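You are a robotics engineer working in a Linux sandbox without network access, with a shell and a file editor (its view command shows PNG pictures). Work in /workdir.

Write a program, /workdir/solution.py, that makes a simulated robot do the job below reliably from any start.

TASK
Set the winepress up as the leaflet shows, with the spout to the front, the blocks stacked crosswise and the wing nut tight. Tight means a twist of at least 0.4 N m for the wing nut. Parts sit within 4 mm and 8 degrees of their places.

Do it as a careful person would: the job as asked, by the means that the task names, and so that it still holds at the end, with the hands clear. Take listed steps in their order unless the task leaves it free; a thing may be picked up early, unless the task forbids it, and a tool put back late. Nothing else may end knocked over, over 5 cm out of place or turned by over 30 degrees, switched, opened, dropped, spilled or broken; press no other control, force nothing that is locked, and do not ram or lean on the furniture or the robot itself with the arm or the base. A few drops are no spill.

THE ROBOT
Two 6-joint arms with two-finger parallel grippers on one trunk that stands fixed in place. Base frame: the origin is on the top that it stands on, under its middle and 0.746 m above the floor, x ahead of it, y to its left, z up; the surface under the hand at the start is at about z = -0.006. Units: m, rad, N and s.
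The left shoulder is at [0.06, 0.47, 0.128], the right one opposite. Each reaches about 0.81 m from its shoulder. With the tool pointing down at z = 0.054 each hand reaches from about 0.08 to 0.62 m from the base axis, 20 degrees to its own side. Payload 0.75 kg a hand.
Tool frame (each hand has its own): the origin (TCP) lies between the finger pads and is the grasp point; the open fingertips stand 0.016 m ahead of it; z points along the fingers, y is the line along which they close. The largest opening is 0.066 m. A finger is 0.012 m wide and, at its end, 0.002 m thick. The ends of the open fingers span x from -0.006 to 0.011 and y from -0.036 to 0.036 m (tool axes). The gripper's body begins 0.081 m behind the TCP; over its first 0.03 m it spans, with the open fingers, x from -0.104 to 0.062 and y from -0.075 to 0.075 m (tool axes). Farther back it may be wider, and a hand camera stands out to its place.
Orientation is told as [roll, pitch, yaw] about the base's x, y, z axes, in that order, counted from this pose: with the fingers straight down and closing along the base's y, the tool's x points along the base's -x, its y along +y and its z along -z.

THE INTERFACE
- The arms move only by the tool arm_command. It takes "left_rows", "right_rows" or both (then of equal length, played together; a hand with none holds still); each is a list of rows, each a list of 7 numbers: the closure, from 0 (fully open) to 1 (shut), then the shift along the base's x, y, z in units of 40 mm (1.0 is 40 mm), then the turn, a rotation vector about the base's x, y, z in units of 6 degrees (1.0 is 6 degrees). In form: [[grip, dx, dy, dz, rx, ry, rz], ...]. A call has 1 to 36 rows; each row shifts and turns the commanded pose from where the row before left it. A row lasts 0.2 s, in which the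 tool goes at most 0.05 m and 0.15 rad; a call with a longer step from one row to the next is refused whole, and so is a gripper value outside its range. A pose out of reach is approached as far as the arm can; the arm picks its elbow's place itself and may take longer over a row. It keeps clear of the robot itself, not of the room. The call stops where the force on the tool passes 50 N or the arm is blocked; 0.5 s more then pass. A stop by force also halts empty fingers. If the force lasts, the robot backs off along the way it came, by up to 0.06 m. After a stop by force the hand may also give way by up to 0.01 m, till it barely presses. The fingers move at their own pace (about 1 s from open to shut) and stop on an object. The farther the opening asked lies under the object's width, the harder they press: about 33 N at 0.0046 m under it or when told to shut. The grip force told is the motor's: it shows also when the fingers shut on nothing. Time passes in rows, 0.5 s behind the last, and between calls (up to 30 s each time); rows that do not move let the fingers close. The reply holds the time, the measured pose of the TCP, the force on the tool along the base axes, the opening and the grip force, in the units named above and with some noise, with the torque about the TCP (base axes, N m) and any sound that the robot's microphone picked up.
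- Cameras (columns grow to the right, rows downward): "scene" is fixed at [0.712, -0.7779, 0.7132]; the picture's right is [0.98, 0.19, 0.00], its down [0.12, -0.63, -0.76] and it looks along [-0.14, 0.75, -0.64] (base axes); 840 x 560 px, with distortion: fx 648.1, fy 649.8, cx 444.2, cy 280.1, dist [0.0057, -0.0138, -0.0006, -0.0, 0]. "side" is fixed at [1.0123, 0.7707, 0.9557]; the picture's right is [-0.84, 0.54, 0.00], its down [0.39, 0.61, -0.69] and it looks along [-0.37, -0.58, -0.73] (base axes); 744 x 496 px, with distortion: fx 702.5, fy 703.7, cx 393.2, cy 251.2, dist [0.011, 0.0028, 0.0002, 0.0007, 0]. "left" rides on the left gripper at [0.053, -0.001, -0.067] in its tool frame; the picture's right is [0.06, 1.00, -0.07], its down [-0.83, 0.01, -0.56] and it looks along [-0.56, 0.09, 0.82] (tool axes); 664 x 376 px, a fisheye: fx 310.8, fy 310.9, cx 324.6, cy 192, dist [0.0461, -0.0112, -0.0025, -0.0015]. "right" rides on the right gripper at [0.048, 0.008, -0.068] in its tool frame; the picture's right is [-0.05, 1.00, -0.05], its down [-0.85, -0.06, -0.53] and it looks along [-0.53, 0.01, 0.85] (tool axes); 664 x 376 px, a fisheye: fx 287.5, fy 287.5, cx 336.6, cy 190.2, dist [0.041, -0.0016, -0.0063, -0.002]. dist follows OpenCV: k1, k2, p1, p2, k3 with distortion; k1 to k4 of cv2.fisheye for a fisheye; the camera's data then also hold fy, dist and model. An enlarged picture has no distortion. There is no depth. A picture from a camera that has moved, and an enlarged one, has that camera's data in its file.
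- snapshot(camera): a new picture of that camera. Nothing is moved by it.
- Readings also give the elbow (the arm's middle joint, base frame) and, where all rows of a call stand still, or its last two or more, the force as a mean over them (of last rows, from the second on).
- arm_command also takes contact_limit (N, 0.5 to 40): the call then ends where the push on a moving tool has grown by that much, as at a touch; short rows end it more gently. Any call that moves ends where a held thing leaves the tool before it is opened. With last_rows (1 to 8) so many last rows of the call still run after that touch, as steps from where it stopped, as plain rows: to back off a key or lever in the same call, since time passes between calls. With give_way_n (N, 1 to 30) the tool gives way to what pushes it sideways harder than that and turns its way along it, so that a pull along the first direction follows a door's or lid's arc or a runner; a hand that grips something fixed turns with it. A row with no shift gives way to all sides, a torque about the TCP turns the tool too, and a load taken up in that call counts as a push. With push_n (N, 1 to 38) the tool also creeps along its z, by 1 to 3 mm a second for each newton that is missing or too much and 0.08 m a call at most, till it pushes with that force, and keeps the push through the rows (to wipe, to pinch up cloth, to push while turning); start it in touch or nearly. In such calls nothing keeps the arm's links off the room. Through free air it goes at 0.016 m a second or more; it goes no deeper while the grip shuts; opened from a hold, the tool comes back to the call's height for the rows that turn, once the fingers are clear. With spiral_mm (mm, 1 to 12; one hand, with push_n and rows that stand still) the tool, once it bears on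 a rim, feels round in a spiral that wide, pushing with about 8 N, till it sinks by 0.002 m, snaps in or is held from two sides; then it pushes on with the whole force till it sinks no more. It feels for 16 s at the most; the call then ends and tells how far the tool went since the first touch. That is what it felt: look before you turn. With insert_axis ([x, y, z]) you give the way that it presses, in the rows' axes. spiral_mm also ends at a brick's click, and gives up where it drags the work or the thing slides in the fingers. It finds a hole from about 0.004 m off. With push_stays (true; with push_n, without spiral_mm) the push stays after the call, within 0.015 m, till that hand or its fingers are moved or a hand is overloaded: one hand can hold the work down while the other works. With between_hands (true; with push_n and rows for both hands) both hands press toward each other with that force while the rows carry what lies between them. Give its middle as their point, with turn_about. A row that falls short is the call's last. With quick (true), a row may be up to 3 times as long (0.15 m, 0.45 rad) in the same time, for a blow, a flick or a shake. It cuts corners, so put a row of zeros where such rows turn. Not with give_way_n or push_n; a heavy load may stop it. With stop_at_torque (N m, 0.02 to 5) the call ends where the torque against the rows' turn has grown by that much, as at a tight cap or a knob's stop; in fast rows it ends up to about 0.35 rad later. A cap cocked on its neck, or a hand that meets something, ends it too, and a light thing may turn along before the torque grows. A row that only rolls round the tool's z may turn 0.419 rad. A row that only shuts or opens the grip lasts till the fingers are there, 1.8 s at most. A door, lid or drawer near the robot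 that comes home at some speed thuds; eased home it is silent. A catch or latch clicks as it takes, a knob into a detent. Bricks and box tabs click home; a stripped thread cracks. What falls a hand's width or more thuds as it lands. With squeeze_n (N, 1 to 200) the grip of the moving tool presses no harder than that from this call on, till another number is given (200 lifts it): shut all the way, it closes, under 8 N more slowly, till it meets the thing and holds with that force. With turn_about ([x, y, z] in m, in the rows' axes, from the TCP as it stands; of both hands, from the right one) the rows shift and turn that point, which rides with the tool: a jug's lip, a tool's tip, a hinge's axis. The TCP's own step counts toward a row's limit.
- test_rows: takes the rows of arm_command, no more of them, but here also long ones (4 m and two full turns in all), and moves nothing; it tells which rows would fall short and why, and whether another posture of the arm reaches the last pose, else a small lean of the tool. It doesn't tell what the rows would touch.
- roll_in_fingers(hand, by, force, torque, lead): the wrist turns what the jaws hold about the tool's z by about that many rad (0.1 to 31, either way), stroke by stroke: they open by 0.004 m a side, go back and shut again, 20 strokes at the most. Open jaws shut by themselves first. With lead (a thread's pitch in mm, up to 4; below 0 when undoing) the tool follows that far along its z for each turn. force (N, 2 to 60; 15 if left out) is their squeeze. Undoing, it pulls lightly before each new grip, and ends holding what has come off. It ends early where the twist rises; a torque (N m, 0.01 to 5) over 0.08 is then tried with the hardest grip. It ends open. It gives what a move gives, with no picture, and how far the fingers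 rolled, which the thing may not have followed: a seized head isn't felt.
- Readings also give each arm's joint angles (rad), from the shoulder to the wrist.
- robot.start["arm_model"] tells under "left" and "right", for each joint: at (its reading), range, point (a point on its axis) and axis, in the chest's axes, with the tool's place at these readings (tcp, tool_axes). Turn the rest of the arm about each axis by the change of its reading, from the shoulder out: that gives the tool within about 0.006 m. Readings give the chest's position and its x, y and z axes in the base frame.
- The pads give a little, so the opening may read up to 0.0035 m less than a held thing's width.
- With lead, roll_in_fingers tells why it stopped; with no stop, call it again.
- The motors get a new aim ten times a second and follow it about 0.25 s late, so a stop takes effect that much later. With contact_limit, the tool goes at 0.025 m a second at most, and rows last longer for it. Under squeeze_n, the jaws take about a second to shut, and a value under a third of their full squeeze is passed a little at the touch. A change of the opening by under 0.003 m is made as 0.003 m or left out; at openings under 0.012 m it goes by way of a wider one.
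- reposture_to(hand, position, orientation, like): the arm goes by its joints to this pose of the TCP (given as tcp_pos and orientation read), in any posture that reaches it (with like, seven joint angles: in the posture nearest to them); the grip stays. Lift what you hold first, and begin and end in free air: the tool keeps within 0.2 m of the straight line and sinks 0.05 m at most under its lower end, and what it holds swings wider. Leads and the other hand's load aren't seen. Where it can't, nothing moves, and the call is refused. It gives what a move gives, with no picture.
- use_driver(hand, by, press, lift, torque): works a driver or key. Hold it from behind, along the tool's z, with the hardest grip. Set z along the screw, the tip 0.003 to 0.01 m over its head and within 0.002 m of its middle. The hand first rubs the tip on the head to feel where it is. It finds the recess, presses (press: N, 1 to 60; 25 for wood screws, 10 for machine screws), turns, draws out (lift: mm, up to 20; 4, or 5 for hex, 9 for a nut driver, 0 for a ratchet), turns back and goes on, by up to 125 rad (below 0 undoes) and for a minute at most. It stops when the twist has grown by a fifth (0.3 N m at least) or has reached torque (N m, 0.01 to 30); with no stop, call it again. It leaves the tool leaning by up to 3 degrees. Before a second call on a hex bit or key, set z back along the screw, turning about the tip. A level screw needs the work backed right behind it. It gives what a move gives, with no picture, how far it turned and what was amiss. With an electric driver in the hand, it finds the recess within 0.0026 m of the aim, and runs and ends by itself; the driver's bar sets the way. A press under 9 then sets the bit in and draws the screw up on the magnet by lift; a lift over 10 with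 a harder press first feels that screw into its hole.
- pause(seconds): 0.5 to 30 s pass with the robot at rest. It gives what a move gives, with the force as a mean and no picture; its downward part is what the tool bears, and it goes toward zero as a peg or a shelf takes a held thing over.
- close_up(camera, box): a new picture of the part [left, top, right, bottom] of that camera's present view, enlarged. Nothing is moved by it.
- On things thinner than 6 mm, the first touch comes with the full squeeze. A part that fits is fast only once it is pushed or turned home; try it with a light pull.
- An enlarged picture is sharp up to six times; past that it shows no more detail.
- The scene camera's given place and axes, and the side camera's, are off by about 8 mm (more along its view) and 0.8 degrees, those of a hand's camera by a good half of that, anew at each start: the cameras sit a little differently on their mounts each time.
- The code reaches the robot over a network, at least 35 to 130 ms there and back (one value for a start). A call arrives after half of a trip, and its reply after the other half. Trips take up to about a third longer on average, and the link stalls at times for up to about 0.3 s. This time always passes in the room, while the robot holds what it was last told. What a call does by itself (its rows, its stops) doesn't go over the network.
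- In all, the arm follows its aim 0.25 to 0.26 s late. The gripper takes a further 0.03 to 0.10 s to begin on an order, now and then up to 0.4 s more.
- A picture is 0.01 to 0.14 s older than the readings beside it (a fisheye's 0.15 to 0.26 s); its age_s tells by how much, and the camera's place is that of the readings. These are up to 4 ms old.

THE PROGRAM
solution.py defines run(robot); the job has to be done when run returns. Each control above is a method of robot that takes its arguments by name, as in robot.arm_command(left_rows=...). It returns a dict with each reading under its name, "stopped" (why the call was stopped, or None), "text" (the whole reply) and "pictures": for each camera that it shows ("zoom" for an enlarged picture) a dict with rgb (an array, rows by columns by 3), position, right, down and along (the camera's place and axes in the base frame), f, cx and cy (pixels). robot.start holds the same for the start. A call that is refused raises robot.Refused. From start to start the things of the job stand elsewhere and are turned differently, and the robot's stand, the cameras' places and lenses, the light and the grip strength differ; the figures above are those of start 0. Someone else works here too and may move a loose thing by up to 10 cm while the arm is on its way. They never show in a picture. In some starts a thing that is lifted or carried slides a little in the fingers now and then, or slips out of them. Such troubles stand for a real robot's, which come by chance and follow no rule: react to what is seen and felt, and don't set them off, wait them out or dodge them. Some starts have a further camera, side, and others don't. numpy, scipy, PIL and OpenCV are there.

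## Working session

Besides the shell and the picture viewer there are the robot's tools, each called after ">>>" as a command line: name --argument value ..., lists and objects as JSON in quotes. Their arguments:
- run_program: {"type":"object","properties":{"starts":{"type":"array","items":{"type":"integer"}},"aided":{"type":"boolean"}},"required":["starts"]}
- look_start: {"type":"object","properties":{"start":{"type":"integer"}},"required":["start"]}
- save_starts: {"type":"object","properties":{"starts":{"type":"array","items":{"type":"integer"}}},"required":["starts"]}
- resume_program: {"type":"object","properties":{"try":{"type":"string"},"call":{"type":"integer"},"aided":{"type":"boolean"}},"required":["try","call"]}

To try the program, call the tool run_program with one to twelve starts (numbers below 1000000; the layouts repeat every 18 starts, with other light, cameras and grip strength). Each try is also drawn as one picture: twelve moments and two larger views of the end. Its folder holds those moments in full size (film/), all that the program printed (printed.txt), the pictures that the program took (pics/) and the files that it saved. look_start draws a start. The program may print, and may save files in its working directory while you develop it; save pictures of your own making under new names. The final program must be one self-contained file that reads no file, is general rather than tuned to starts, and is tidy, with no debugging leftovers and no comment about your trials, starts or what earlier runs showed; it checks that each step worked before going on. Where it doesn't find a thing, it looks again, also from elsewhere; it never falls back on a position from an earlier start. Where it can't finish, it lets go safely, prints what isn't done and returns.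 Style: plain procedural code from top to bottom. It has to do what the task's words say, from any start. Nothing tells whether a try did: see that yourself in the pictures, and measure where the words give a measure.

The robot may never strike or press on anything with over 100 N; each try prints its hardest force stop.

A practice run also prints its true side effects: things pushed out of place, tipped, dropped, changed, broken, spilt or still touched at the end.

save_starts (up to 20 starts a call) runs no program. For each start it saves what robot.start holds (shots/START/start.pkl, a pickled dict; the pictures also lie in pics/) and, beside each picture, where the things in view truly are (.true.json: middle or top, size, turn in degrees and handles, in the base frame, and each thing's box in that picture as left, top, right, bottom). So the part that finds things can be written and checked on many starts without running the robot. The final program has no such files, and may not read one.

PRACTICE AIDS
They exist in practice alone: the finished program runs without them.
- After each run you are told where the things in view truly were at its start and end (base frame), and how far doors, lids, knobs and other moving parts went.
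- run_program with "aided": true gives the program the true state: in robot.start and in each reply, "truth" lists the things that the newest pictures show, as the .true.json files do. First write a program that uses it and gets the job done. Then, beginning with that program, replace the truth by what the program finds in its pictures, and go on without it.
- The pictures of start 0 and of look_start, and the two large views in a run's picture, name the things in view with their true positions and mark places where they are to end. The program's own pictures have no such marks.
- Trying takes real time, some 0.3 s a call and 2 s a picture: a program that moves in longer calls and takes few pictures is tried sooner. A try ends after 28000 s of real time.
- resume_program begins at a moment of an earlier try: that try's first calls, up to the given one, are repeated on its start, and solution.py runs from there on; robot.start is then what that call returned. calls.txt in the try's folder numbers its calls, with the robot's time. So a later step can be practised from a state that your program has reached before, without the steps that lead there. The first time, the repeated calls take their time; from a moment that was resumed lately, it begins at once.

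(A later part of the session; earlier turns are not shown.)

>>> run_program --starts '[302,303,304,305,306,307,308,309,310,311,312,313]'

```text
start 302: the program ran to its end; ended at 1234 s after 759 calls; force stops 0; side effects: none; picture: runs/063_start302/film.png
truly, at the start (base frame, m): winepress stand middle [0.541, 0.032, 0.106], turned -22.0 degrees; juice pan middle [0.455, -0.157, 0.018], turned -124.0 degrees; pulp basket middle [0.394, 0.242, 0.04], turned -166.0 degrees; half moon board middle [0.433, -0.355, 0.019], turned -144.0 degrees; half moon board middle [0.525, -0.336, 0.019], turned -156.0 degrees; press block middle [0.536, 0.204, 0.014], turned 170.0 degrees; press block middle [0.543, 0.262, 0.014], turned -147.0 degrees; press block middle [0.545, 0.318, 0.014], turned 36.0 degrees; press block middle [0.524, 0.375, 0.014], turned -5.0 degrees; pressure plate middle [0.396, 0.465, 0.01], turned 24.0 degrees; wing nut middle [0.583, -0.167, 0.02], turned 115.0 degrees; winepress leaflet middle [0.176, 0.041, 0.126], turned 94.0 degrees; winepress work board middle [0.477, 0.041, -0.001], turned 93.0 degrees
truly, at the end (base frame, m): winepress stand middle [0.458, 0.056, 0.106], turned -31.0 degrees; juice pan middle [0.441, 0.029, 0.05], turned -32.0 degrees; pulp basket middle [0.449, 0.039, 0.076], turned 149.0 degrees; half moon board middle [0.428, 0.053, 0.109], turned 149.0 degrees; half moon board middle [0.468, 0.028, 0.109], turned -32.0 degrees; press block middle [0.46, 0.058, 0.132], turned 152.0 degrees; press block middle [0.437, 0.022, 0.132], turned 149.0 degrees; press block middle [0.467, 0.029, 0.151], turned -121.0 degrees; press block middle [0.432, 0.051, 0.151], turned -121.0 degrees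; pressure plate middle [0.45, 0.039, 0.172], turned -129.0 degrees; wing nut middle [0.449, 0.04, 0.199], turned -80.0 degrees; winepress leaflet middle [0.176, 0.041, 0.126], turned 94.0 degrees; winepress work board middle [0.477, 0.041, -0.001], turned 93.0 degrees
The winepress is set up, and its wing nut took 0.77 N m.

start 303: the program ran to its end; ended at 1237 s after 793 calls; force stops 0; side effects: none; picture: runs/063_start303/film.png
truly, at the start (base frame, m): winepress stand middle [0.477, 0.055, 0.114], turned 94.0 degrees; juice pan middle [0.498, -0.132, 0.023], turned 87.0 degrees; pulp basket middle [0.402, 0.252, 0.046], turned -171.0 degrees; half moon board middle [0.461, -0.336, 0.024], turned 77.0 degrees; half moon board middle [0.614, -0.3, 0.024], turned 90.0 degrees; press block middle [0.546, 0.208, 0.019], turned 8.0 degrees; press block middle [0.53, 0.264, 0.019], turned -151.0 degrees; press block middle [0.532, 0.326, 0.019], turned 16.0 degrees; press block middle [0.544, 0.389, 0.019], turned -170.0 degrees; pressure plate middle [0.307, 0.436, 0.018], turned 66.0 degrees; wing nut middle [0.654, -0.037, 0.026], turned -81.0 degrees; winepress leaflet middle [0.193, 0.063, 0.131], turned 93.0 degrees; winepress work board middle [0.515, 0.05, 0.004], turned 98.0 degrees
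truly, at the end (base frame, m): winepress stand middle [0.461, 0.064, 0.114], turned 93.0 degrees; juice pan middle [0.493, 0.064, 0.056], turned 90.0 degrees; pulp basket middle [0.48, 0.064, 0.083], turned 93.0 degrees; half moon board middle [0.479, 0.089, 0.117], turned 93.0 degrees; half moon board middle [0.48, 0.039, 0.117], turned -88.0 degrees; press block middle [0.478, 0.085, 0.16], turned 0.0 degrees; press block middle [0.457, 0.063, 0.141], turned 90.0 degrees; press block middle [0.5, 0.065, 0.141], turned -89.0 degrees; press block middle [0.479, 0.041, 0.16], turned -180.0 degrees; pressure plate middle [0.48, 0.064, 0.181], turned -84.0 degrees; wing nut middle [0.48, 0.064, 0.209], turned -48.0 degrees; winepress leaflet middle [0.193, 0.063, 0.131], turned 93.0 degrees; winepress work board middle [0.515, 0.05, 0.004], turned 98.0 degrees
Mishap: the block is not where it was.
Mishap: something is in the right hand's way.
The winepress is set up, and its wing nut took 0.78 N m.

start 304: the program ran to its end; ended at 1170 s after 744 calls; force stops 0; side effects: none; picture: runs/063_start304/film.png
truly, at the start (base frame, m): winepress stand middle [0.448, -0.093, 0.111], turned 80.0 degrees; juice pan middle [0.459, -0.341, 0.022], turned 91.0 degrees; pulp basket middle [0.416, 0.119, 0.044], turned 40.0 degrees; half moon board middle [0.387, -0.491, 0.023], turned 132.0 degrees; half moon board middle [0.628, -0.445, 0.023], turned -160.0 degrees; press block middle [0.584, 0.051, 0.018], turned -9.0 degrees; press block middle [0.559, 0.113, 0.018], turned 16.0 degrees; press block middle [0.555, 0.177, 0.018], turned -170.0 degrees; press block middle [0.567, 0.229, 0.018], turned -156.0 degrees; pressure plate middle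 [0.379, 0.25, 0.02], turned -69.0 degrees; wing nut middle [0.575, -0.313, 0.025], turned 78.0 degrees; winepress leaflet middle [0.202, -0.098, 0.13], turned 94.0 degrees; winepress work board middle [0.496, -0.11, 0.003], turned 89.0 degrees
truly, at the end (base frame, m): winepress stand middle [0.437, -0.044, 0.111], turned 82.0 degrees; juice pan middle [0.467, -0.049, 0.054], turned 80.0 degrees; pulp basket middle [0.455, -0.045, 0.081], turned -99.0 degrees; half moon board middle [0.459, -0.024, 0.114], turned 82.0 degrees; half moon board middle [0.453, -0.07, 0.114], turned -98.0 degrees; press block middle [0.458, -0.026, 0.156], turned -6.0 degrees; press block middle [0.434, -0.044, 0.137], turned -97.0 degrees; press block middle [0.476, -0.049, 0.137], turned 83.0 degrees; press block middle [0.454, -0.067, 0.156], turned -6.0 degrees; pressure plate middle [0.456, -0.048, 0.177], turned 15.0 degrees; wing nut middle [0.455, -0.047, 0.204], turned 36.0 degrees; winepress leaflet middle [0.202, -0.098, 0.13], turned 94.0 degrees; winepress work board middle [0.496, -0.11, 0.003], turned 89.0 degrees
The winepress is set up, and its wing nut took 0.66 N m.

start 305: the program ran to its end; ended at 1160 s after 742 calls; force stops 0; side effects: none; picture: runs/063_start305/film.png
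truly, at the start (base frame, m): winepress stand middle [0.567, 0.01, 0.114], turned -98.0 degrees; juice pan middle [0.472, -0.23, 0.022], turned 132.0 degrees; pulp basket middle [0.45, 0.27, 0.045], turned -81.0 degrees; half moon board middle [0.549, -0.335, 0.023], turned 94.0 degrees; half moon board middle [0.642, -0.389, 0.023], turned -163.0 degrees; press block middle [0.545, 0.197, 0.018], turned -180.0 degrees; press block middle [0.563, 0.243, 0.018], turned 7.0 degrees; press block middle [0.561, 0.29, 0.018], turned -162.0 degrees; press block middle [0.519, 0.357, 0.018], turned 42.0 degrees; pressure plate middle [0.457, 0.442, 0.016], turned 164.0 degrees; wing nut middle [0.619, -0.171, 0.025], turned 95.0 degrees; yellow t-shirt middle [0.354, 0.734, 0.028], its own corners (two of the hem, then the upper outer ends) [[0.433, 0.745, -0.003], [0.362, 0.731, -0.003], [0.297, 0.828, -0.003], [0.416, 0.662, -0.003]], the middle of its top edge [0.269, 0.749, 0.001], 21% lying open; winepress leaflet middle [0.18, 0.015, 0.129], turned 97.0 degrees; winepress work board middle [0.503, 0.013, 0.002], turned 95.0 degrees
truly, at the end (base frame, m): winepress stand middle [0.457, 0.021, 0.114], turned -98.0 degrees; juice pan middle [0.426, 0.025, 0.055], turned -98.0 degrees; pulp basket middle [0.44, 0.024, 0.082], turned -98.0 degrees; half moon board middle [0.435, -0.001, 0.117], turned -98.0 degrees; half moon board middle [0.442, 0.048, 0.117], turned 81.0 degrees; press block middle [0.416, 0.028, 0.141], turned 81.0 degrees; press block middle [0.46, 0.021, 0.141], turned -98.0 degrees; press block middle [0.442, 0.046, 0.161], turned 172.0 degrees; press block middle [0.436, 0.003, 0.161], turned -8.0 degrees; pressure plate middle [0.439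, 0.025, 0.182], turned 62.0 degrees; wing nut middle [0.439, 0.024, 0.21], turned 45.0 degrees; winepress leaflet middle [0.18, 0.015, 0.129], turned 97.0 degrees; winepress work board middle [0.5, 0.014, 0.002], turned 95.0 degrees
The winepress is set up, and its wing nut took 0.64 N m.

start 306: the program ran to its end; ended at 1292 s after 802 calls; force stops 0; side effects: none; picture: runs/063_start306/film.png
truly, at the start (base frame, m): winepress stand middle [0.538, -0.009, 0.104], turned 5.0 degrees; juice pan middle [0.444, -0.222, 0.018], turned 35.0 degrees; pulp basket middle [0.449, 0.2, 0.04], turned -92.0 degrees; half moon board middle [0.401, -0.367, 0.019], turned 171.0 degrees; half moon board middle [0.49, -0.36, 0.019], turned 34.0 degrees; press block middle [0.582, 0.139, 0.014], turned 179.0 degrees; press block middle [0.57, 0.207, 0.014], turned -11.0 degrees; press block middle [0.596, 0.249, 0.014], turned -4.0 degrees; press block middle [0.591, 0.343, 0.014], turned 160.0 degrees; pressure plate middle [0.563, 0.424, 0.012], turned 142.0 degrees; wing nut middle [0.608, -0.147, 0.021], turned -43.0 degrees; yellow t-shirt middle [0.456, 0.736, 0.026], its own corners (two of the hem, then the upper outer ends) [[0.535, 0.738, -0.005], [0.462, 0.732, -0.005], [0.41, 0.836, -0.005], [0.508, 0.657, -0.005]], the middle of its top edge [0.373, 0.761, -0.001], 21% lying open; winepress leaflet middle [0.221, 0.088, 0.126], turned 84.0 degrees; winepress work board middle [0.508, -0.005, -0.001], turned 88.0 degrees
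truly, at the end (base frame, m): winepress stand middle [0.457, 0.027, 0.104], turned -1.0 degrees; juice pan middle [0.457, -0.003, 0.05], turned -1.0 degrees; pulp basket middle [0.456, 0.008, 0.075], turned 179.0 degrees; half moon board middle [0.48, 0.009, 0.107], turned -1.0 degrees; half moon board middle [0.433, 0.009, 0.107], turned 179.0 degrees; press block middle [0.456, 0.028, 0.13], turned -178.0 degrees; press block middle [0.456, -0.012, 0.13], turned -180.0 degrees; press block middle [0.437, 0.009, 0.148], turned -90.0 degrees; press block middle [0.476, 0.008, 0.148], turned 89.0 degrees; pressure plate middle [0.457, 0.009, 0.168], turned 67.0 degrees; wing nut middle [0.598, -0.12, 0.019], turned -45.0 degrees; winepress leaflet middle [0.221, 0.088, 0.126], turned 84.0 degrees; winepress work board middle [0.508, -0.005, -0.001], turned 88.0 degrees
Mishap: the pan is not where it was.
Mishap: the right arm stopped: stopped in row 11 (right hand): the held thing left the tool; the commanded pose is now the measured one.
Mishap: no nut is to be found.
Mishap: no nut is to be found.
Mishap: no nut is to be found.
Mishap: no nut is to be found.
Mishap: no nut is to be found.
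Mishap: no nut is to be found.
Mishap: no nut is to be found.
Mishap: no nut is to be found.
Mishap: no nut is to be found.
Giving up: no nut is to be found.
Not done: the wing nut in place, the wing nut tight.

start 307: the program ran to its end; ended at 1320 s after 812 calls; force stops 0; side effects: none; picture: runs/063_start307/film.png
truly, at the start (base frame, m): winepress stand middle [0.458, 0.004, 0.111], turned 95.0 degrees; juice pan middle [0.473, -0.166, 0.023], turned -61.0 degrees; pulp basket middle [0.432, 0.199, 0.046], turned -62.0 degrees; half moon board middle [0.45, -0.406, 0.019], turned -4.0 degrees; half moon board middle [0.533, -0.329, 0.024], turned 44.0 degrees; press block middle [0.576, 0.19, 0.02], turned -166.0 degrees; press block middle [0.548, 0.223, 0.02], turned 14.0 degrees; press block middle [0.538, 0.297, 0.02], turned 13.0 degrees; press block middle [0.555, 0.365, 0.02], turned 23.0 degrees; pressure plate middle [0.379, 0.353, 0.021], turned 72.0 degrees; wing nut middle [0.6, -0.121, 0.026], turned 135.0 degrees; winepress leaflet middle [0.21, -0.077, 0.132], turned 98.0 degrees; winepress work board middle [0.505, 0.026, 0.005], turned 93.0 degrees
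truly, at the end (base frame, m): winepress stand middle [0.466, 0.029, 0.111], turned 79.0 degrees; juice pan middle [0.495, 0.023, 0.055], turned 79.0 degrees; pulp basket middle [0.483, 0.025, 0.081], turned -101.0 degrees; half moon board middle [0.489, 0.048, 0.114], turned 79.0 degrees; half moon board middle [0.478, 0.002, 0.113], turned -102.0 degrees; press block middle [0.463, 0.03, 0.137], turned 76.0 degrees; press block middle [0.502, 0.022, 0.137], turned -102.0 degrees; press block middle [0.488, 0.046, 0.156], turned -12.0 degrees; press block middle [0.479, 0.004, 0.156], turned 167.0 degrees; pressure plate middle [0.482, 0.026, 0.176], turned -51.0 degrees; wing nut middle [0.484, 0.026, 0.202], turned -35.0 degrees; winepress leaflet middle [0.21, -0.077, 0.132], turned 98.0 degrees; winepress work board middle [0.506, 0.026, 0.005], turned 93.0 degrees
The winepress is set up, and its wing nut took 0.72 N m.

start 308: the program ran to its end; ended at 1158 s after 703 calls; force stops 0; side effects: none; picture: runs/063_start308/film.png
truly, at the start (base frame, m): winepress stand middle [0.453, 0.081, 0.107], turned 110.0 degrees; juice pan middle [0.454, -0.16, 0.019], turned 143.0 degrees; pulp basket middle [0.424, 0.268, 0.041], turned -81.0 degrees; half moon board middle [0.49, -0.353, 0.018], turned 150.0 degrees; half moon board middle [0.622, -0.329, 0.02], turned 61.0 degrees; press block middle [0.552, 0.234, 0.015], turned -5.0 degrees; press block middle [0.583, 0.277, 0.015], turned -169.0 degrees; press block middle [0.579, 0.326, 0.015], turned -176.0 degrees; press block middle [0.546, 0.382, 0.015], turned -165.0 degrees; pressure plate middle [0.469, 0.507, 0.011], turned 156.0 degrees; wing nut middle [0.607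, -0.092, 0.022], turned 97.0 degrees; yellow t-shirt middle [0.389, 0.785, 0.026], its own corners (two of the hem, then the upper outer ends) [[0.468, 0.792, -0.004], [0.396, 0.782, -0.004], [0.337, 0.882, -0.005], [0.446, 0.71, -0.005]], the middle of its top edge [0.305, 0.805, -0.001], 21% lying open
truly, at the end (base frame, m): winepress stand middle [0.419, 0.024, 0.107], turned 104.0 degrees; juice pan middle [0.45, 0.03, 0.051], turned 102.0 degrees; pulp basket middle [0.438, 0.028, 0.077], turned -76.0 degrees; half moon board middle [0.444, 0.005, 0.11], turned -77.0 degrees; half moon board middle [0.433, 0.052, 0.11], turned 104.0 degrees; press block middle [0.457, 0.032, 0.133], turned -80.0 degrees; press block middle [0.417, 0.023, 0.133], turned 103.0 degrees; press block middle [0.433, 0.049, 0.152], turned -167.0 degrees; press block middle [0.442, 0.008, 0.152], turned 12.0 degrees; pressure plate middle [0.438, 0.029, 0.173], turned 34.0 degrees; wing nut middle [0.437, 0.028, 0.2], turned 59.0 degrees; winepress leaflet middle [0.202, 0.016, 0.127], turned 99.0 degrees; winepress work board middle [0.501, 0.064, 0.0], turned 92.0 degrees
The winepress is set up, and its wing nut took 0.68 N m.

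start 309: the program ran to its end; ended at 1240 s after 730 calls; force stops 0; side effects: none; picture: runs/063_start309/film.png
truly, at the start (base frame, m): winepress stand middle [0.456, -0.024, 0.11], turned -3.0 degrees; juice pan middle [0.397, -0.271, 0.017], turned 124.0 degrees; pulp basket middle [0.433, 0.183, 0.04], turned -66.0 degrees; half moon board middle [0.317, -0.407, 0.017], turned -37.0 degrees; half moon board middle [0.555, -0.423, 0.017], turned -141.0 degrees; press block middle [0.544, 0.118, 0.013], turned 0.0 degrees; press block middle [0.554, 0.16, 0.013], turned 1.0 degrees; press block middle [0.545, 0.2, 0.013], turned -2.0 degrees; press block middle [0.549, 0.31, 0.013], turned -138.0 degrees; pressure plate middle [0.375, 0.389, 0.008], turned -144.0 degrees; wing nut middle [0.562, -0.216, 0.019], turned -34.0 degrees; winepress leaflet middle [0.171, -0.053, 0.123], turned 87.0 degrees; winepress work board middle [0.463, -0.048, -0.003], turned 88.0 degrees
truly, at the end (base frame, m): winepress stand middle [0.419, 0.031, 0.11], turned -4.0 degrees; juice pan middle [0.418, 0.0, 0.05], turned -4.0 degrees; pulp basket middle [0.419, 0.011, 0.078], turned -3.0 degrees; half moon board middle [0.393, 0.012, 0.112], turned 176.0 degrees; half moon board middle [0.442, 0.011, 0.112], turned -4.0 degrees; press block middle [0.419, 0.035, 0.137], turned -4.0 degrees; press block middle [0.417, -0.01, 0.137], turned 178.0 degrees; press block middle [0.44, 0.011, 0.157], turned -93.0 degrees; press block middle [0.396, 0.013, 0.157], turned 88.0 degrees; pressure plate middle [0.418, 0.012, 0.178], turned -132.0 degrees; wing nut middle [0.418, 0.012, 0.207], turned -119.0 degrees; winepress leaflet middle [0.171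, -0.053, 0.123], turned 87.0 degrees; winepress work board middle [0.463, -0.048, -0.003], turned 88.0 degrees
The winepress is set up, and its wing nut took 0.73 N m.

start 310: the program ran to its end; ended at 1359 s after 836 calls; force stops 0; side effects: none; picture: runs/063_start310/film.png
truly, at the start (base frame, m): winepress stand middle [0.512, -0.009, 0.109], turned 88.0 degrees; juice pan middle [0.469, -0.185, 0.018], turned 134.0 degrees; pulp basket middle [0.423, 0.228, 0.041], turned 10.0 degrees; half moon board middle [0.456, -0.37, 0.019], turned 138.0 degrees; half moon board middle [0.589, -0.409, 0.008], turned 104.0 degrees; press block middle [0.583, 0.185, 0.015], turned -5.0 degrees; press block middle [0.584, 0.232, 0.015], turned 168.0 degrees; press block middle [0.574, 0.274, 0.015], turned 1.0 degrees; press block middle [0.557, 0.307, 0.015], turned 178.0 degrees; pressure plate middle [0.548, 0.434, 0.011], turned -133.0 degrees; wing nut middle [0.619, -0.199, 0.021], turned -78.0 degrees; winepress leaflet middle [0.191, 0.059, 0.126], turned 94.0 degrees; winepress work board middle [0.506, 0.014, -0.001], turned 91.0 degrees
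truly, at the end (base frame, m): winepress stand middle [0.438, 0.062, 0.109], turned 90.0 degrees; juice pan middle [0.468, 0.062, 0.051], turned 89.0 degrees; pulp basket middle [0.456, 0.062, 0.078], turned -90.0 degrees; half moon board middle [0.456, 0.038, 0.112], turned -91.0 degrees; half moon board middle [0.457, 0.084, 0.112], turned 90.0 degrees; press block middle [0.434, 0.061, 0.136], turned -90.0 degrees; press block middle [0.476, 0.063, 0.136], turned 91.0 degrees; press block middle [0.456, 0.083, 0.155], turned 1.0 degrees; press block middle [0.456, 0.04, 0.155], turned -179.0 degrees; pressure plate middle [0.455, 0.061, 0.176], turned -113.0 degrees; wing nut middle [0.456, 0.062, 0.204], turned 133.0 degrees; winepress leaflet middle [0.191, 0.059, 0.126], turned 94.0 degrees; winepress work board middle [0.501, 0.017, -0.001], turned 91.0 degrees
Mishap: the left arm stopped: stopped in row 9 (left hand): the held thing left the tool; the commanded pose is now the measured one.
Mishap: out of the right arm's reach.
Mishap: the right arm stopped: stopped in row 7 (right hand): the held thing left the tool; the commanded pose is now the measured one.
Mishap: the left arm stopped: stopped in row 6 (left hand): the held thing left the tool; the commanded pose is now the measured one.
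The winepress is set up, and its wing nut took 0.77 N m.

start 311: the program ran to its end; ended at 1376 s after 874 calls; force stops 0; side effects: none; picture: runs/063_start311/film.png
truly, at the start (base frame, m): winepress stand middle [0.437, 0.007, 0.112], turned 92.0 degrees; juice pan middle [0.443, -0.211, 0.022], turned -34.0 degrees; pulp basket middle [0.375, 0.232, 0.045], turned 124.0 degrees; half moon board middle [0.405, -0.383, 0.023], turned -157.0 degrees; half moon board middle [0.617, -0.29, 0.023], turned -171.0 degrees; press block middle [0.532, 0.137, 0.018], turned -169.0 degrees; press block middle [0.523, 0.215, 0.018], turned 1.0 degrees; press block middle [0.54, 0.28, 0.018], turned 169.0 degrees; press block middle [0.517, 0.335, 0.018], turned -22.0 degrees; pressure plate middle [0.374, 0.376, 0.02], turned 38.0 degrees; wing nut middle [0.619, -0.133, 0.025], turned -81.0 degrees; winepress leaflet middle [0.195, -0.057, 0.13], turned 91.0 degrees; winepress work board middle [0.486, 0.003, 0.003], turned 96.0 degrees
truly, at the end (base frame, m): winepress stand middle [0.438, 0.007, 0.112], turned 91.0 degrees; juice pan middle [0.469, 0.008, 0.055], turned 91.0 degrees; pulp basket middle [0.456, 0.008, 0.082], turned 92.0 degrees; half moon board middle [0.458, -0.017, 0.115], turned -89.0 degrees; half moon board middle [0.457, 0.033, 0.115], turned 91.0 degrees; press block middle [0.477, 0.008, 0.139], turned 92.0 degrees; press block middle [0.436, 0.007, 0.139], turned -88.0 degrees; press block middle [0.456, 0.029, 0.158], turned -178.0 degrees; press block middle [0.458, -0.013, 0.158], turned -178.0 degrees; pressure plate middle [0.455, 0.007, 0.179], turned -69.0 degrees; wing nut middle [0.456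, 0.008, 0.207], turned -82.0 degrees; winepress leaflet middle [0.195, -0.057, 0.13], turned 91.0 degrees; winepress work board middle [0.486, 0.003, 0.003], turned 96.0 degrees
Mishap: the right arm stopped: stopped in row 11 (right hand): the held thing left the tool; the commanded pose is now the measured one.
Mishap: the left arm stopped: stopped in row 7 (left hand): the held thing left the tool; the commanded pose is now the measured one.
Mishap: the left arm stopped: stopped in row 8 (left hand): the held thing left the tool; the commanded pose is now the measured one.
The winepress is set up, and its wing nut took 0.78 N m.

start 312: the program ran to its end; ended at 1146 s after 728 calls; force stops 0; side effects: none; picture: runs/063_start312/film.png
truly, at the start (base frame, m): winepress stand middle [0.452, 0.033, 0.114], turned 104.0 degrees; juice pan middle [0.437, -0.166, 0.022], turned 8.0 degrees; pulp basket middle [0.435, 0.273, 0.045], turned -140.0 degrees; half moon board middle [0.438, -0.371, 0.018], turned -17.0 degrees; half moon board middle [0.593, -0.322, 0.023], turned 42.0 degrees; press block middle [0.592, 0.207, 0.018], turned 12.0 degrees; press block middle [0.548, 0.25, 0.018], turned 8.0 degrees; press block middle [0.573, 0.326, 0.018], turned 30.0 degrees; press block middle [0.573, 0.382, 0.018], turned 7.0 degrees; pressure plate middle [0.466, 0.421, 0.019], turned 150.0 degrees; wing nut middle [0.587, -0.068, 0.025], turned -174.0 degrees; winepress leaflet middle [0.193, 0.148, 0.129], turned 92.0 degrees; winepress work board middle [0.492, 0.053, 0.002], turned 90.0 degrees
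truly, at the end (base frame, m): winepress stand middle [0.459, 0.064, 0.114], turned 104.0 degrees; juice pan middle [0.49, 0.071, 0.056], turned 104.0 degrees; pulp basket middle [0.478, 0.068, 0.083], turned -75.0 degrees; half moon board middle [0.471, 0.092, 0.117], turned 104.0 degrees; half moon board middle [0.484, 0.043, 0.117], turned -77.0 degrees; press block middle [0.455, 0.063, 0.142], turned -75.0 degrees; press block middle [0.498, 0.075, 0.142], turned -75.0 degrees; press block middle [0.472, 0.089, 0.162], turned 16.0 degrees; press block middle [0.484, 0.047, 0.161], turned -165.0 degrees; pressure plate middle [0.478, 0.068, 0.183], turned 178.0 degrees; wing nut middle [0.477, 0.068, 0.211], turned 10.0 degrees; winepress leaflet middle [0.193, 0.148, 0.129], turned 92.0 degrees; winepress work board middle [0.492, 0.054, 0.002], turned 90.0 degrees
The winepress is set up, and its wing nut took 0.63 N m.

start 313: the program ran to its end; ended at 1193 s after 752 calls; force stops 0; side effects: none; picture: runs/063_start313/film.png
truly, at the start (base frame, m): winepress stand middle [0.521, -0.056, 0.111], turned 172.0 degrees; juice pan middle [0.422, -0.236, 0.021], turned -108.0 degrees; pulp basket middle [0.405, 0.268, 0.044], turned -127.0 degrees; half moon board middle [0.606, -0.469, 0.017], turned 101.0 degrees; half moon board middle [0.429, -0.428, 0.022], turned -117.0 degrees; press block middle [0.566, 0.096, 0.017], turned -22.0 degrees; press block middle [0.589, 0.153, 0.017], turned 157.0 degrees; press block middle [0.577, 0.215, 0.017], turned -21.0 degrees; press block middle [0.594, 0.281, 0.017], turned 2.0 degrees; pressure plate middle [0.419, 0.398, 0.013], turned 98.0 degrees; wing nut middle [0.602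, -0.252, 0.024], turned -169.0 degrees; winepress leaflet middle [0.206, -0.126, 0.129], turned 89.0 degrees; yellow t-shirt middle [0.447, 0.693, 0.028], its own corners (two of the hem, then the upper outer ends) [[0.526, 0.694, -0.003], [0.454, 0.689, -0.003], [0.402, 0.794, -0.003], [0.498, 0.614, -0.003]], the middle of its top edge [0.364, 0.719, 0.001], 21% lying open; winepress work board middle [0.503, -0.041, 0.002], turned 87.0 degrees
truly, at the end (base frame, m): winepress stand middle [0.446, 0.007, 0.111], turned 179.0 degrees; juice pan middle [0.446, 0.039, 0.054], turned 179.0 degrees; pulp basket middle [0.445, 0.025, 0.08], turned -180.0 degrees; half moon board middle [0.421, 0.027, 0.114], turned 179.0 degrees; half moon board middle [0.47, 0.024, 0.114], turned -1.0 degrees; press block middle [0.445, 0.003, 0.138], turned 179.0 degrees; press block middle [0.446, 0.046, 0.138], turned -180.0 degrees; press block middle [0.425, 0.025, 0.157], turned -91.0 degrees; press block middle [0.466, 0.025, 0.157], turned -93.0 degrees; pressure plate middle [0.445, 0.025, 0.178], turned -73.0 degrees; wing nut middle [0.446, 0.026, 0.206], turned 16.0 degrees; winepress leaflet middle [0.206, -0.126, 0.129], turned 89.0 degrees; winepress work board middle [0.503, -0.041, 0.002], turned 87.0 degrees
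Mishap: the basket is not where it was.
The winepress is set up, and its wing nut took 0.78 N m.
```

```bash
cd /workdir; cat > tmp/ends63.txt <<'EOF'
302: .458 .056 .106 -31; .441 .029 .05 -32; .449 .039 .076 149; .428 .053 .109 149; .468 .028 .109 -32; .46 .058 .132 152; .437 .022 .132 149; .467 .029 .151 -121; .432 .051 .151 -121; .45 .039 .172 -129; .449 .04 .199 -80
303: .461 .064 .114 93; .493 .064 .056 90; .48 .064 .083 93; .479 .089 .117 93; .48 .039 .117 -88; .478 .085 .16 0; .457 .063 .141 90; .5 .065 .141 -89; .479 .041 .16 -180; .48 .064 .181 -84; .48 .064 .209 -48
304: .437 -.044 .111 82; .467 -.049 .054 80; .455 -.045 .081 -99; .459 -.024 .114 82; .453 -.07 .114 -98; .458 -.026 .156 -6; .434 -.044 .137 -97; .476 -.049 .137 83; .454 -.067 .156 -6; .456 -.048 .177 15; .455 -.047 .204 36
305: .457 .021 .114 -98; .426 .025 .055 -98; .44 .024 .082 -98; .435 -.001 .117 -98; .442 .048 .117 81; .416 .028 .141 81; .46 .021 .141 -98; .442 .046 .161 172; .436 .003 .161 -8; .439 .025 .182 62; .439 .024 .21 45
306: .457 .027 .104 -1; .457 -.003 .05 -1; .456 .008 .075 179; .48 .009 .107 -1; .433 .009 .107 179; .456 .028 .13 -178; .456 -.012 .13 -180; .437 .009 .148 -90; .476 .008 .148 89; .457 .009 .168 67; .598 -.12 .019 -45
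307: .466 .029 .111 79; .495 .023 .055 79; .483 .025 .081 -101; .489 .048 .114 79; .478 .002 .113 -102; .463 .03 .137 76; .502 .022 .137 -102; .488 .046 .156 -12; .479 .004 .156 167; .482 .026 .176 -51; .484 .026 .202 -35
308: .419 .024 .107 104; .45 .03 .051 102; .438 .028 .077 -76; .444 .005 .11 -77; .433 .052 .11 104; .457 .032 .133 -80; .417 .023 .133 103; .433 .049 .152 -167; .442 .008 .152 12; .438 .029 .173 34; .437 .028 .2 59
309: .419 .031 .11 -4; .418 0 .05 -4; .419 .011 .078 -3; .393 .012 .112 176; .442 .011 .112 -4; .419 .035 .137 -4; .417 -.01 .137 178; .44 .011 .157 -93; .396 .013 .157 88; .418 .012 .178 -132; .418 .012 .207 -119
310: .438 .062 .109 90; .468 .062 .051 89; .456 .062 .078 -90; .456 .038 .112 -91; .457 .084 .112 90; .434 .061 .136 -90; .476 .063 .136 91; .456 .083 .155 1; .456 .04 .155 -179; .455 .061 .176 -113; .456 .062 .204 133
311: .438 .007 .112 91; .469 .008 .055 91; .456 .008 .082 92; .458 -.017 .115 -89; .457 .033 .115 91; .477 .008 .139 92; .436 .007 .139 -88; .456 .029 .158 -178; .458 -.013 .158 -178; .455 .007 .179 -69; .456 .008 .207 -82
312: .459 .064 .114 104; .49 .071 .056 104; .478 .068 .083 -75; .471 .092 .117 104; .484 .043 .117 -77; .455 .063 .142 -75; .498 .075 .142 -75; .472 .089 .162 16; .484 .047 .161 -165; .478 .068 .183 178; .477 .068 .211 10
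313: .446 .007 .111 179; .446 .039 .054 179; .445 .025 .08 -180; .421 .027 .114 179; .47 .024 .114 -1; .445 .003 .138 179; .446 .046 .138 -180; .425 .025 .157 -91; .466 .025 .157 -93; .445 .025 .178 -73; .446 .026 .206 16
EOF
python3 dev/jtext.py tmp/ends63.txt; ls runs/063_start306; ls runs/063_start306/pics | wc -l; ls runs/063_start306/pics | grep png | tail -16 | tr '\n' ' '; ls runs/063_start306/film; awk '{print $1,$2,$4}' runs/063_start306/calls.txt | sed -n 455,520p | tr '\n' ';' | sed 's/arm_command/A/g;s/snapshot/S/g;s/close_up/C/g'
```

```text
302 0.951 OK  pa 1.6 ba 1.5 mo 0.8 mo 1.0 lo 0.8/3 lo 1.1 up 0.9 up 1.4 pl 2.0 nu 0.6 gap -0.1
303 0.974 OK  pa 1.8/3 ba 1.1 mo 0.8 mo 2.3 lo 1.5/3 lo 1.5/2 up 1.5/3 up 3.1/3 pl 1.2 nu 1.1 gap 0.2
304 0.956 OK  pa 0.9/2 ba 1.6 mo 1.0 mo 1.3 lo 0.7 lo 0.7 up 0.7/2 up 2.0/2 pl 1.7 nu 0.5 gap -0.2
305 0.993 OK  pa 0.7 ba 1.9 mo 0.6 mo 0.5 lo 0.7 lo 1.5 up 1.4 up 1.1 pl 1.7 nu 0.9 gap -0.3
306 0.928 BAD pa 1.1 ba 1.5 mo 0.7 mo 1.3 lo 2.0/3 lo 1.0 up 1.5 up 1.0 pl 0.5 nu 191.5! gap -175.4
307 0.942 OK  pa 0.7 ba 0.9 mo 1.0 mo 1.7 lo 0.6/3 lo 2.0 up 0.4 up 1.4/2 pl 1.7 nu 0.6 gap -0.8
308 0.951 OK  pa 2.0/2 ba 1.4 mo 2.3 mo 1.9 lo 0.8 lo 1.5/4 up 1.5 up 0.5/2 pl 1.5 nu 0.5 gap -0.1
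309 0.998 OK  pa 1.8 ba 1.7 mo 1.0 mo 1.9 lo 1.3 lo 1.1/2 up 0.9 up 0.9/2 pl 1.1 nu 0.3 gap 0.6
310 0.974 OK  pa 1.3 ba 0.6 mo 1.9 mo 0.7 lo 1.5 lo 2.3 up 0.9 up 1.0 pl 2.0 nu 0.6 gap 0.2
311 0.970 OK  pa 0.7 ba 1.2 mo 2.1 mo 1.3 lo 0.8 lo 0.9 up 0.5 up 1.5 pl 1.6 nu 0.9 gap 0.4
312 0.993 OK  pa 1.1 ba 1.0 mo 0.6 mo 2.1 lo 1.3 lo 1.4 up 1.0/2 up 1.4 pl 0.9 nu 0.7 gap -0.3
313 0.970 OK  pa 1.1 ba 1.4 mo 1.9 mo 1.2 lo 1.5 lo 1.1 up 0.9 up 1.7/2 pl 1.4 nu 0.6 gap 0.4
calls.txt
film
film.png
pics
printed.txt
solution.py
870
830_zoom.png 832_left.png 834_left.png 836_right.png 838_right.png 839_zoom.png 840_zoom.png 841_zoom.png 842_left.png 844_zoom.png 845_zoom.png 847_left.png 849_right.png 850_left.png 851_zoom.png 852_zoom.png 00_0s.png
01_90s.png
02_117s.png
03_188s.png
04_236s.png
05_333s.png
06_412s.png
07_570s.png
08_708s.png
09_979s.png
10_1154s.png
11_1292s.png
455 745.5 A;456 747.5 A;457 747.5 S;458 749.2 A;459 750.6 A;460 751.9 A;461 753.2 A;462 754.6 A;463 756.1 A;464 758.3 A;465 758.4 S;466 762.9 A;467 764.2 A;468 764.3 S;469 764.4 C;470 764.4 C;471 768.2 A;472 768.2 S;473 771.5 A;474 771.5 S;475 774.5 A;476 776.2 A;477 776.3 S;478 779.5 A;479 779.6 S;480 779.6 C;481 779.7 C;482 779.8 C;483 787.6 A;484 787.7 S;485 790.7 A;486 790.8 S;487 793.0 A;488 793.0 S;489 796.3 A;490 796.3 S;491 796.4 C;492 796.4 C;493 796.5 C;494 806.5 A;495 806.5 S;496 809.6 A;497 809.6 S;498 814.3 A;499 814.3 S;500 817.4 A;501 817.4 S;502 817.5 C;503 817.5 C;504 817.6 C;505 823.2 S;506 823.2 C;507 823.3 C;508 827.9 A;509 827.9 S;510 831.2 A;511 831.2 S;512 833.9 A;513 833.9 S;514 837.1 A;515 837.2 S;516 837.2 C;517 837.3 C;518 837.4 C;519 845.2 A;520 845.3 S;
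```

View /workdir/runs/063_start306/film.png

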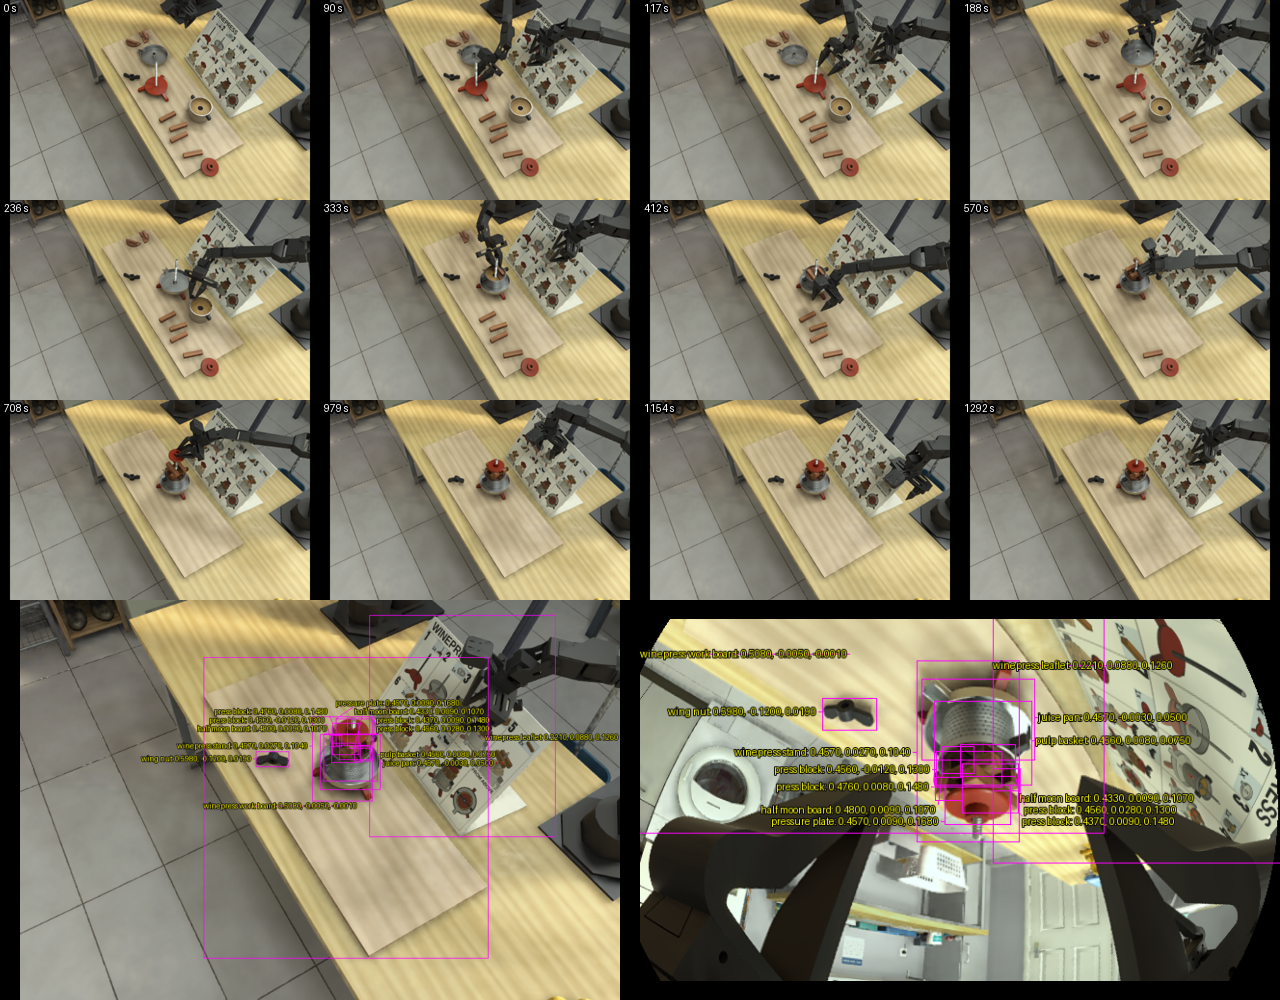

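```bash
cd /workdir && grep -n '"nut"' src/b_shapes.py src/f_plan.py src/c_vision.py src/g_skills.py | cut -c1-220; grep -n "def nut_shape" -A16 src/b_shapes.py; sed -n 1,50p src/f_plan.py; sed -n 66,140p src/f_plan.py; sed -n 200,340p src/g_skills.py
```

```text
src/b_shapes.py:32:    "nut": shape(lathe([(5.9, 0.5), (14.7, 0.5), (14.7, 22.2), (5.9, 22.2)]), fin(WING, 9.3, 0), fin(WING, 9.3, 180)),
src/b_shapes.py:41:PARTS = ("pan", "basket", *LOOSE_FITS, "plate", "nut")
src/b_shapes.py:43:MASS = {"pan": 0.14, "basket": 0.6, "moon": 0.04, "block": 0.02, "plate": 0.2, "nut": 0.1, "stand": 0.0}
src/b_shapes.py:44:ROUND_RADIUS = {"stand": 0.061, "basket": 0.055, "pan": 0.079, "nut": 0.016}
src/f_plan.py:3:WIDTHS = {"pan": [0.003], "basket": [0.004], "moon": [0.014], "block": [0.02], "plate": [0.0282], "nut": [0.03, 0.0093], "stand": [0.0116]}
src/f_plan.py:4:SEAT = {"pan": 0.034, "basket": 0.038, "moon": 0.095, "lower": 0.125, "upper": 0.145, "plate": 0.165, "nut": 0.1975}
src/g_skills.py:306:    if kind(name) != "nut":
src/g_skills.py:323:    return norm(miss[:3]) < distance and (leaning if kind(name) in ("plate", "nut") else norm(miss[3:])) < angle
src/g_skills.py:346:    awkward = cost > 4 + state["pushed"].count(name) if name == "nut" else hand is None and name in BLOCKS and name in state["missed"]
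src/g_skills.py:412:    return [name for name, (_, seat) in state["seats"].items() if name != "nut" and not sits(name, seat, 0.004, 8 * DEG)]
# ---------------------------------------------------------------- choosing grips

WIDTHS = {"pan": [0.003], "basket": [0.004], "moon": [0.014], "block": [0.02], "plate": [0.0282], "nut": [0.03, 0.0093], "stand": [0.0116]}
SEAT = {"pan": 0.034, "basket": 0.038, "moon": 0.095, "lower": 0.125, "upper": 0.145, "plate": 0.165, "nut": 0.1975}
TILTS = np.array([-30, -15, 0, 15, 27, 37, 45, 52, 61]) * DEG
MEETING_POINT = np.array([0.35, 0, 0.26])


def pinches(what):
    """Where a kind of thing can be pinched: (x, y, z) in mm, the azimuth along the pinched faces in degrees, and a cost."""
    around = range(0, 360, 15)
    if what == "pan":
        return [(*swept((75.5, 15.5), np.array([a * DEG]))[0], a + side, 0) for a in around if abs(a - 270) > 20 for side in (90, -90)]
    if what == "basket":
        return [(*swept((51.4, 68), np.array([a * DEG]))[0], a + side, 0) for a in around if 20 < a % 180 < 160 for side in (90, -90)]
    if what == "moon":
        return [(25, y, 24, a, (y / 35) ** 2) for y in (-22, -11, 0, 11, 22) for a in (90, -90)]
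    if what == "block":
        return [(x, 0, 11.5, a, (x / 50) ** 2) for x in (-32, -22, -11, 0, 11, 22, 32) for a in (0, 180)]
    if what in ("plate", "stand"):
        return [(0, 0, 18 if what == "plate" else 50, a, 0) for a in around]
    hub = [(0, 0, 13, a + side, (a / 35) ** 2) for a in (-30, -15, 0, 15, 30) for side in (0, 180)]
    return hub + [(x, 0, 25, a, 1.5) for x in (-35, 35) for a in (0, 180)]


def grips(name, lean=0.0):
    """All grips as tool poses in the thing's axes, leaning sideways by so much, and their costs."""
    table = np.array(pinches(kind(name)))
    pinch = frame(table[:, :3] * scale() / 1000) @ about(Z, table[:, 3] * DEG) @ about(X, lean)
    poses = pinch[:, None] @ pointing(0, TILTS) @ frame(-PAD)
    return poses.reshape(-1, 4, 4), (table[:, 4:] + ((TILTS - 0.4) / 1.0) ** 2).ravel()


def opening_for(name):
    """Wide enough to pass a thing, but for a half moon in the basket no wider than the rim allows."""
    return max(WIDTHS[kind(name)]) * scale() + (0.0075 if name in MOONS and from_spindle(name) < 0.04 else 0.012)


def holding(hand, pose):
    """The tool's pose that gives the held part this pose."""
    return pose @ inverse(state["belief"][held(hand)])


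def hover_height(name, goal):
    """How far over its place, given in the stand's axes, a part is lined up."""
    if kind(name) == "moon":
        return 0.027
    return SPINDLE_TOP * scale() - goal[2, 3] + 0.007 if norm(goal[:2, 3]) < 0.008 else 0.012




def strains(poses, rise, mass, spare):
    """The strain for each hand at tool poses and on the way up from them."""
    ways, result = (poses, backed_off(poses), *[raised(poses, height) for height in np.arange(rise, 0, -0.07)]), []
    for hand in HANDS:
        joints = [joints_for(hand, way) for way in ways]
        result.append(strain(np.array(joints), spare * (1 + mass)).max(0) + overload(joints[0], mass))
    return np.stack(result, -2)


def on_own_side(poses, spare):
    """For each hand, whether at these tool poses it leaves the other side of the meeting point free."""
    result = []
    for hand, side in zip(HANDS, (1, -1)):
        centres, radii = body(hand, joints_for(hand, poses), 0.04)
        result.append(np.minimum((side * centres[..., 1] - radii).min(-1), side * (poses @ frame(PAD))[..., 1, 3]) > 0.017 * spare)
    return np.stack(result, -2)


def grip_crowding(name, pose, hand, tools, rise, tree):
    """The crowding of tool poses by the other things, on the way in and up too, and by the gripped thing at its pose."""
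    ways = [tools, *np.linspace(poised(tools), backed_off(tools), 3), *[raised(tools, height) for height in np.arange(rise, 0, -0.05)]]
    ways = joints_for(hand, np.array(ways))
    by_others = np.max([crowding(hand, way, opening_for(name), tree) for way in ways], 0)
    total = by_others + 0.5 * crowding(hand, ways[0], opening_for(name), cKDTree(apply(pose, skin(name))))
    return total + np.clip(total - 1, 0, 3)


def level_poses(name, spots):
    """Upright poses of a part over each of these spots, turned every way."""
    return (frame(spots)[:, None] @ about(Z, np.arange(0, 360, 30) * DEG) @ frame(-skin(name).mean(0) * [1, 1, 0])).reshape(-1, 4, 4)


def free_poses(name, tree):
    """Poses on the board at which a part can be put down to be gripped anew."""
    grid = np.array([(x, y, 0) for x in np.linspace(-0.33, 0.33, 13) for y in (-0.11, -0.04, 0.04, 0.11)])
    spots = np.vstack([apply(place("board"), grid), [*middle_of(name)[:2], place("board")[2, 3]]])
    poses = level_poses(name, spots[over_board(spots, 0.04) & (tree.query(spots + 0.01 * Z)[0] > 0.03)])
    return poses[np.isinf(tree.query(apply(poses, skin(name)[:150]), distance_upper_bound=0.015)[0]).all(1)]


def likeness(poses, pose):
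    return np.exp(-(((poses - pose) / [0.4, 0.4, 0.4, 0.03]) ** 2).sum((-1, -2)))


def cheapest_way(costs, starts, arrived, aloft):
    """The (pose, hand, grip) of each taking and leaving on the cheapest way, and the cost of going on from each taking."""
    onward = np.where(arrived[:, None], 0, np.full(costs.shape[:2], np.inf))
    for _ in range(3):
        leaving = (costs + (costs + onward[..., None]).min(0)).min(2)
        leaving = np.where(aloft[:, None], leaving[:, ::-1], leaving.min(1, keepdims=True))
        onward[~starts & ~arrived] = leaving[~starts & ~arrived]
    ahead = costs + onward[..., None]
    total, stops = costs + ahead.min(0), []
    at = total[starts].min((1, 2)).argmin()
    while total[at].min() < 25 and not arrived[at]:
        hand = 1 - stops[-1][1] if stops and aloft[at] else total[at].min(1).argmin()
        grip = total[at, hand].argmin()
        stops += [(at, hand, grip), (ahead[:, hand, grip].argmin(), hand, grip)]
        at = stops[-1][0]
    return stops, total


def plan(name, goals, regrips):
    """The first leg of the cheapest way to bring a part to one of its goals, which are given in the stand's axes.

    Gives the cost, the hand, the grip, the pose to bring the part to, and the goal if that pose is one. With regrips,
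    it may be put down or passed to the other hand. Crowding is dear to work out, so it is added along the best way only.
    """
    holder, tree, (level, grip_costs) = carrier(name), obstacles(name), grips(name)
    leans = np.array([0, -10, 10, -20, 20] if kind(name) in ("moon", "block") and not holder else [0]) * DEG
    groups = [[place(name)] * len(leans), [place("stand") @ goal for goal in goals]]
    groups += [level_poses(name, [MEETING_POINT]), free_poses(name, tree)] if regrips else []
    poses, group = np.concatenate(groups), np.repeat(range(len(groups)), [len(members) for members in groups])
    loosen([name], [0.0015] * 3 + [0.04] * 3)


def way_off(name):
    """How far a part has to rise to come off the spindle."""
    pose = inverse(place("stand")) @ place(name)
    return max(hover_height(name, pose), 0) if norm(pose[:2, 3]) < 0.008 else 0


def carry(hand, pose):
    """Brings the held part to a pose. One that is on the spindle is drawn straight off it first."""
    if way_off(held(hand)):
        glide(hand, raised(tool(hand), way_off(held(hand))), 0.006)
    travel(hand, holding(hand, pose))


def placing(hand, pose):
    """The tool's pose that gives the held part this pose, unless the part has slid so far that the arm has no room there.

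    Where the shoulder may not be able to lift the basket, the basket is tilted a little instead.
    """
    target = holding(hand, pose)
    if held(hand) == "basket" and too_heavy(hand, target):
        targets = holding(hand, tilted_out(hand, pose, -EASINGS / 4))
        target = targets[(joints_for(hand, targets)[:, 1] > read_joints(hand)[1] - 0.002).argmax()]
    joints = joints_for(hand, np.array([target, backed_off(target)]))
    check_reach(hand, np.isfinite(joints))
    if crowding(hand, joints, reading(hand, "finger_gap"), obstacles(held(hand))).max() > 10:
        raise Trouble(f"the {kind(held(hand))} has slid too far in the fingers")
    return target


def put_down(hand, pose):
    name = held(hand)
    carry(hand, raised(pose, 0.02))
    check_hold(hand, "scene")
    settle(hand, placing(hand, raised(pose, 0.006)), 0.003, 0.002)
    glide(hand, holding(hand, raised(pose, -0.001)), 0.003)
    let_go(hand)
    rest_on(name, "board", 0)
    sees(name, hand, "scene")


def hold_out(hand, pose):
    carry(hand, pose)
    settle(hand, holding(hand, pose), 0.004, 0.006)
    check_hold(hand, other(hand))


def on_stand(goal, height=0.0):
    """A goal in the base frame."""
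    return raised(place("stand") @ goal, height)


def line_up(hand, goal, height):
    """Brings the held part over its goal, looking and correcting in turn."""
    for _ in range(4):
        settle(hand, placing(hand, on_stand(goal, height)))
        check_hold(hand, other(hand), "scene")
        check_places(other(hand))
        miss = difference(on_stand(goal, height), place(held(hand)))
        if norm(miss[:2]) < 0.0013 and norm(miss[3:]) < 0.03:
            return


def sinks(hand, goal, height):
    """Lowers the held part to a height over its goal, circling a little if it catches. Tells whether it got there."""
    name, target = held(hand), placing(hand, on_stand(goal, height))
    glide(hand, target, 0.005)
    for radius in (0.002, 0.0035, None):
        if place(name)[2, 3] < on_stand(goal, height)[2, 3] + 0.005:
            check_hold(hand, other(hand))
            return True
        if radius:
            drive(hand, joints_for(hand, frame([*swept((radius, 0), np.linspace(0, 2 * np.pi, 9)), 0 * Z]) @ target))
    return False


def put_on(hand, goal):
    """Sets the held part on the press. One that is over its place already is not lifted any higher.

    A block is let go just short of its seat, so that it does not drag the light parts under it.
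    """
    name = held(hand)
    hover, offset = hover_height(name, goal), difference(place(name), on_stand(goal))
    if norm(offset[:2]) < 0.008 and offset[2] < hover - 0.007:
        hover = max(offset[2], 0.024)
    else:
        beside = {"moon": frame(0.012 * X), "block": frame(0.008 * unit(-inverse(goal)[:3, 3] * Y))}.get(kind(name), frame())
        travel(hand, eased(hand, holding(hand, on_stand(goal @ beside, hover + 0.018))))
    loosen(stack(), 0.0007 * SLID)
    check_hold(hand, other(hand), "scene")
    check_places(other(hand))
    if kind(name) == "moon":
        stages = [(goal @ frame(-0.001 * X), hover), (goal @ frame(-0.0007 * X), 0.01), (goal, 0.002)]
    elif kind(name) == "block":
        stages = [(goal, 0.008), (goal, 0.0025)]
    else:
        stages = [(goal, hover)] + [(goal, height) for height in np.linspace(hover - 0.02, 0.003, int(hover / 0.045) + 1)]
    for _ in range(3):
        line_up(hand, *stages[0])
        if all(sinks(hand, *stage) for stage in stages[1:]):
            break
        glide(hand, holding(hand, on_stand(*stages[0])), 0.006)
    else:
        raise Trouble(f"the {kind(name)} does not go down to its place")
    if kind(name) != "nut":
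        settle(hand, holding(hand, on_stand(*stages[-1])), 0.001, 0.0018 if name in BLOCKS else 0.003)
    if name not in BLOCKS:
        glide(hand, holding(hand, on_stand(goal, -0.001)), 0.003)
    for names in [stack()] + [[below] for below in stack()[1:]]:
        loosen(names, 0.0005 * SLID)
    let_go(hand)
    if name in BLOCKS:
        state["belief"][name] = raised(place(name), difference(on_stand(goal), place(name))[2])
    state["placed"].append(name)


def sits(name, goal, distance, angle):
    """Whether a part is believed to be within this distance and angle of its goal."""
    centre = frame(skin(name).mean(0))
    miss = difference(place(name) @ centre, on_stand(goal) @ centre)
    leaning = np.arccos(min(place(name)[:3, 2] @ place("stand")[:3, 2], 1))
    return norm(miss[:3]) < distance and (leaning if kind(name) in ("plate", "nut") else norm(miss[3:])) < angle


def sits_well(name, goal, age=0.0):
    """Whether a part has room to spare within its bounds.

    Less is asked of one that the press centres, of one that was set anew, and of one that was set so many steps ago.
    """
    count = state["placed"].count(name)
    distance = min({"block": 0.0013, "moon": 0.0019}.get(kind(name), 0.0035) + 0.0004 * count, 0.0035)
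    angle = min(2 + count if name in BLOCKS else 4.5, 4.5)
    return sits(name, goal, min(distance + 0.0008 * age, 0.004), min(angle + 2 * age, 7) * DEG)


def vacant(step):
    """The places of a step that are not taken yet."""
    seats = [seat for seated, seat in state["seats"].values() if seated == step]
    return [slot for slot in places(step) if not any(norm(difference(goal, seat)) < 0.015 for goal in slot for seat in seats)]
```

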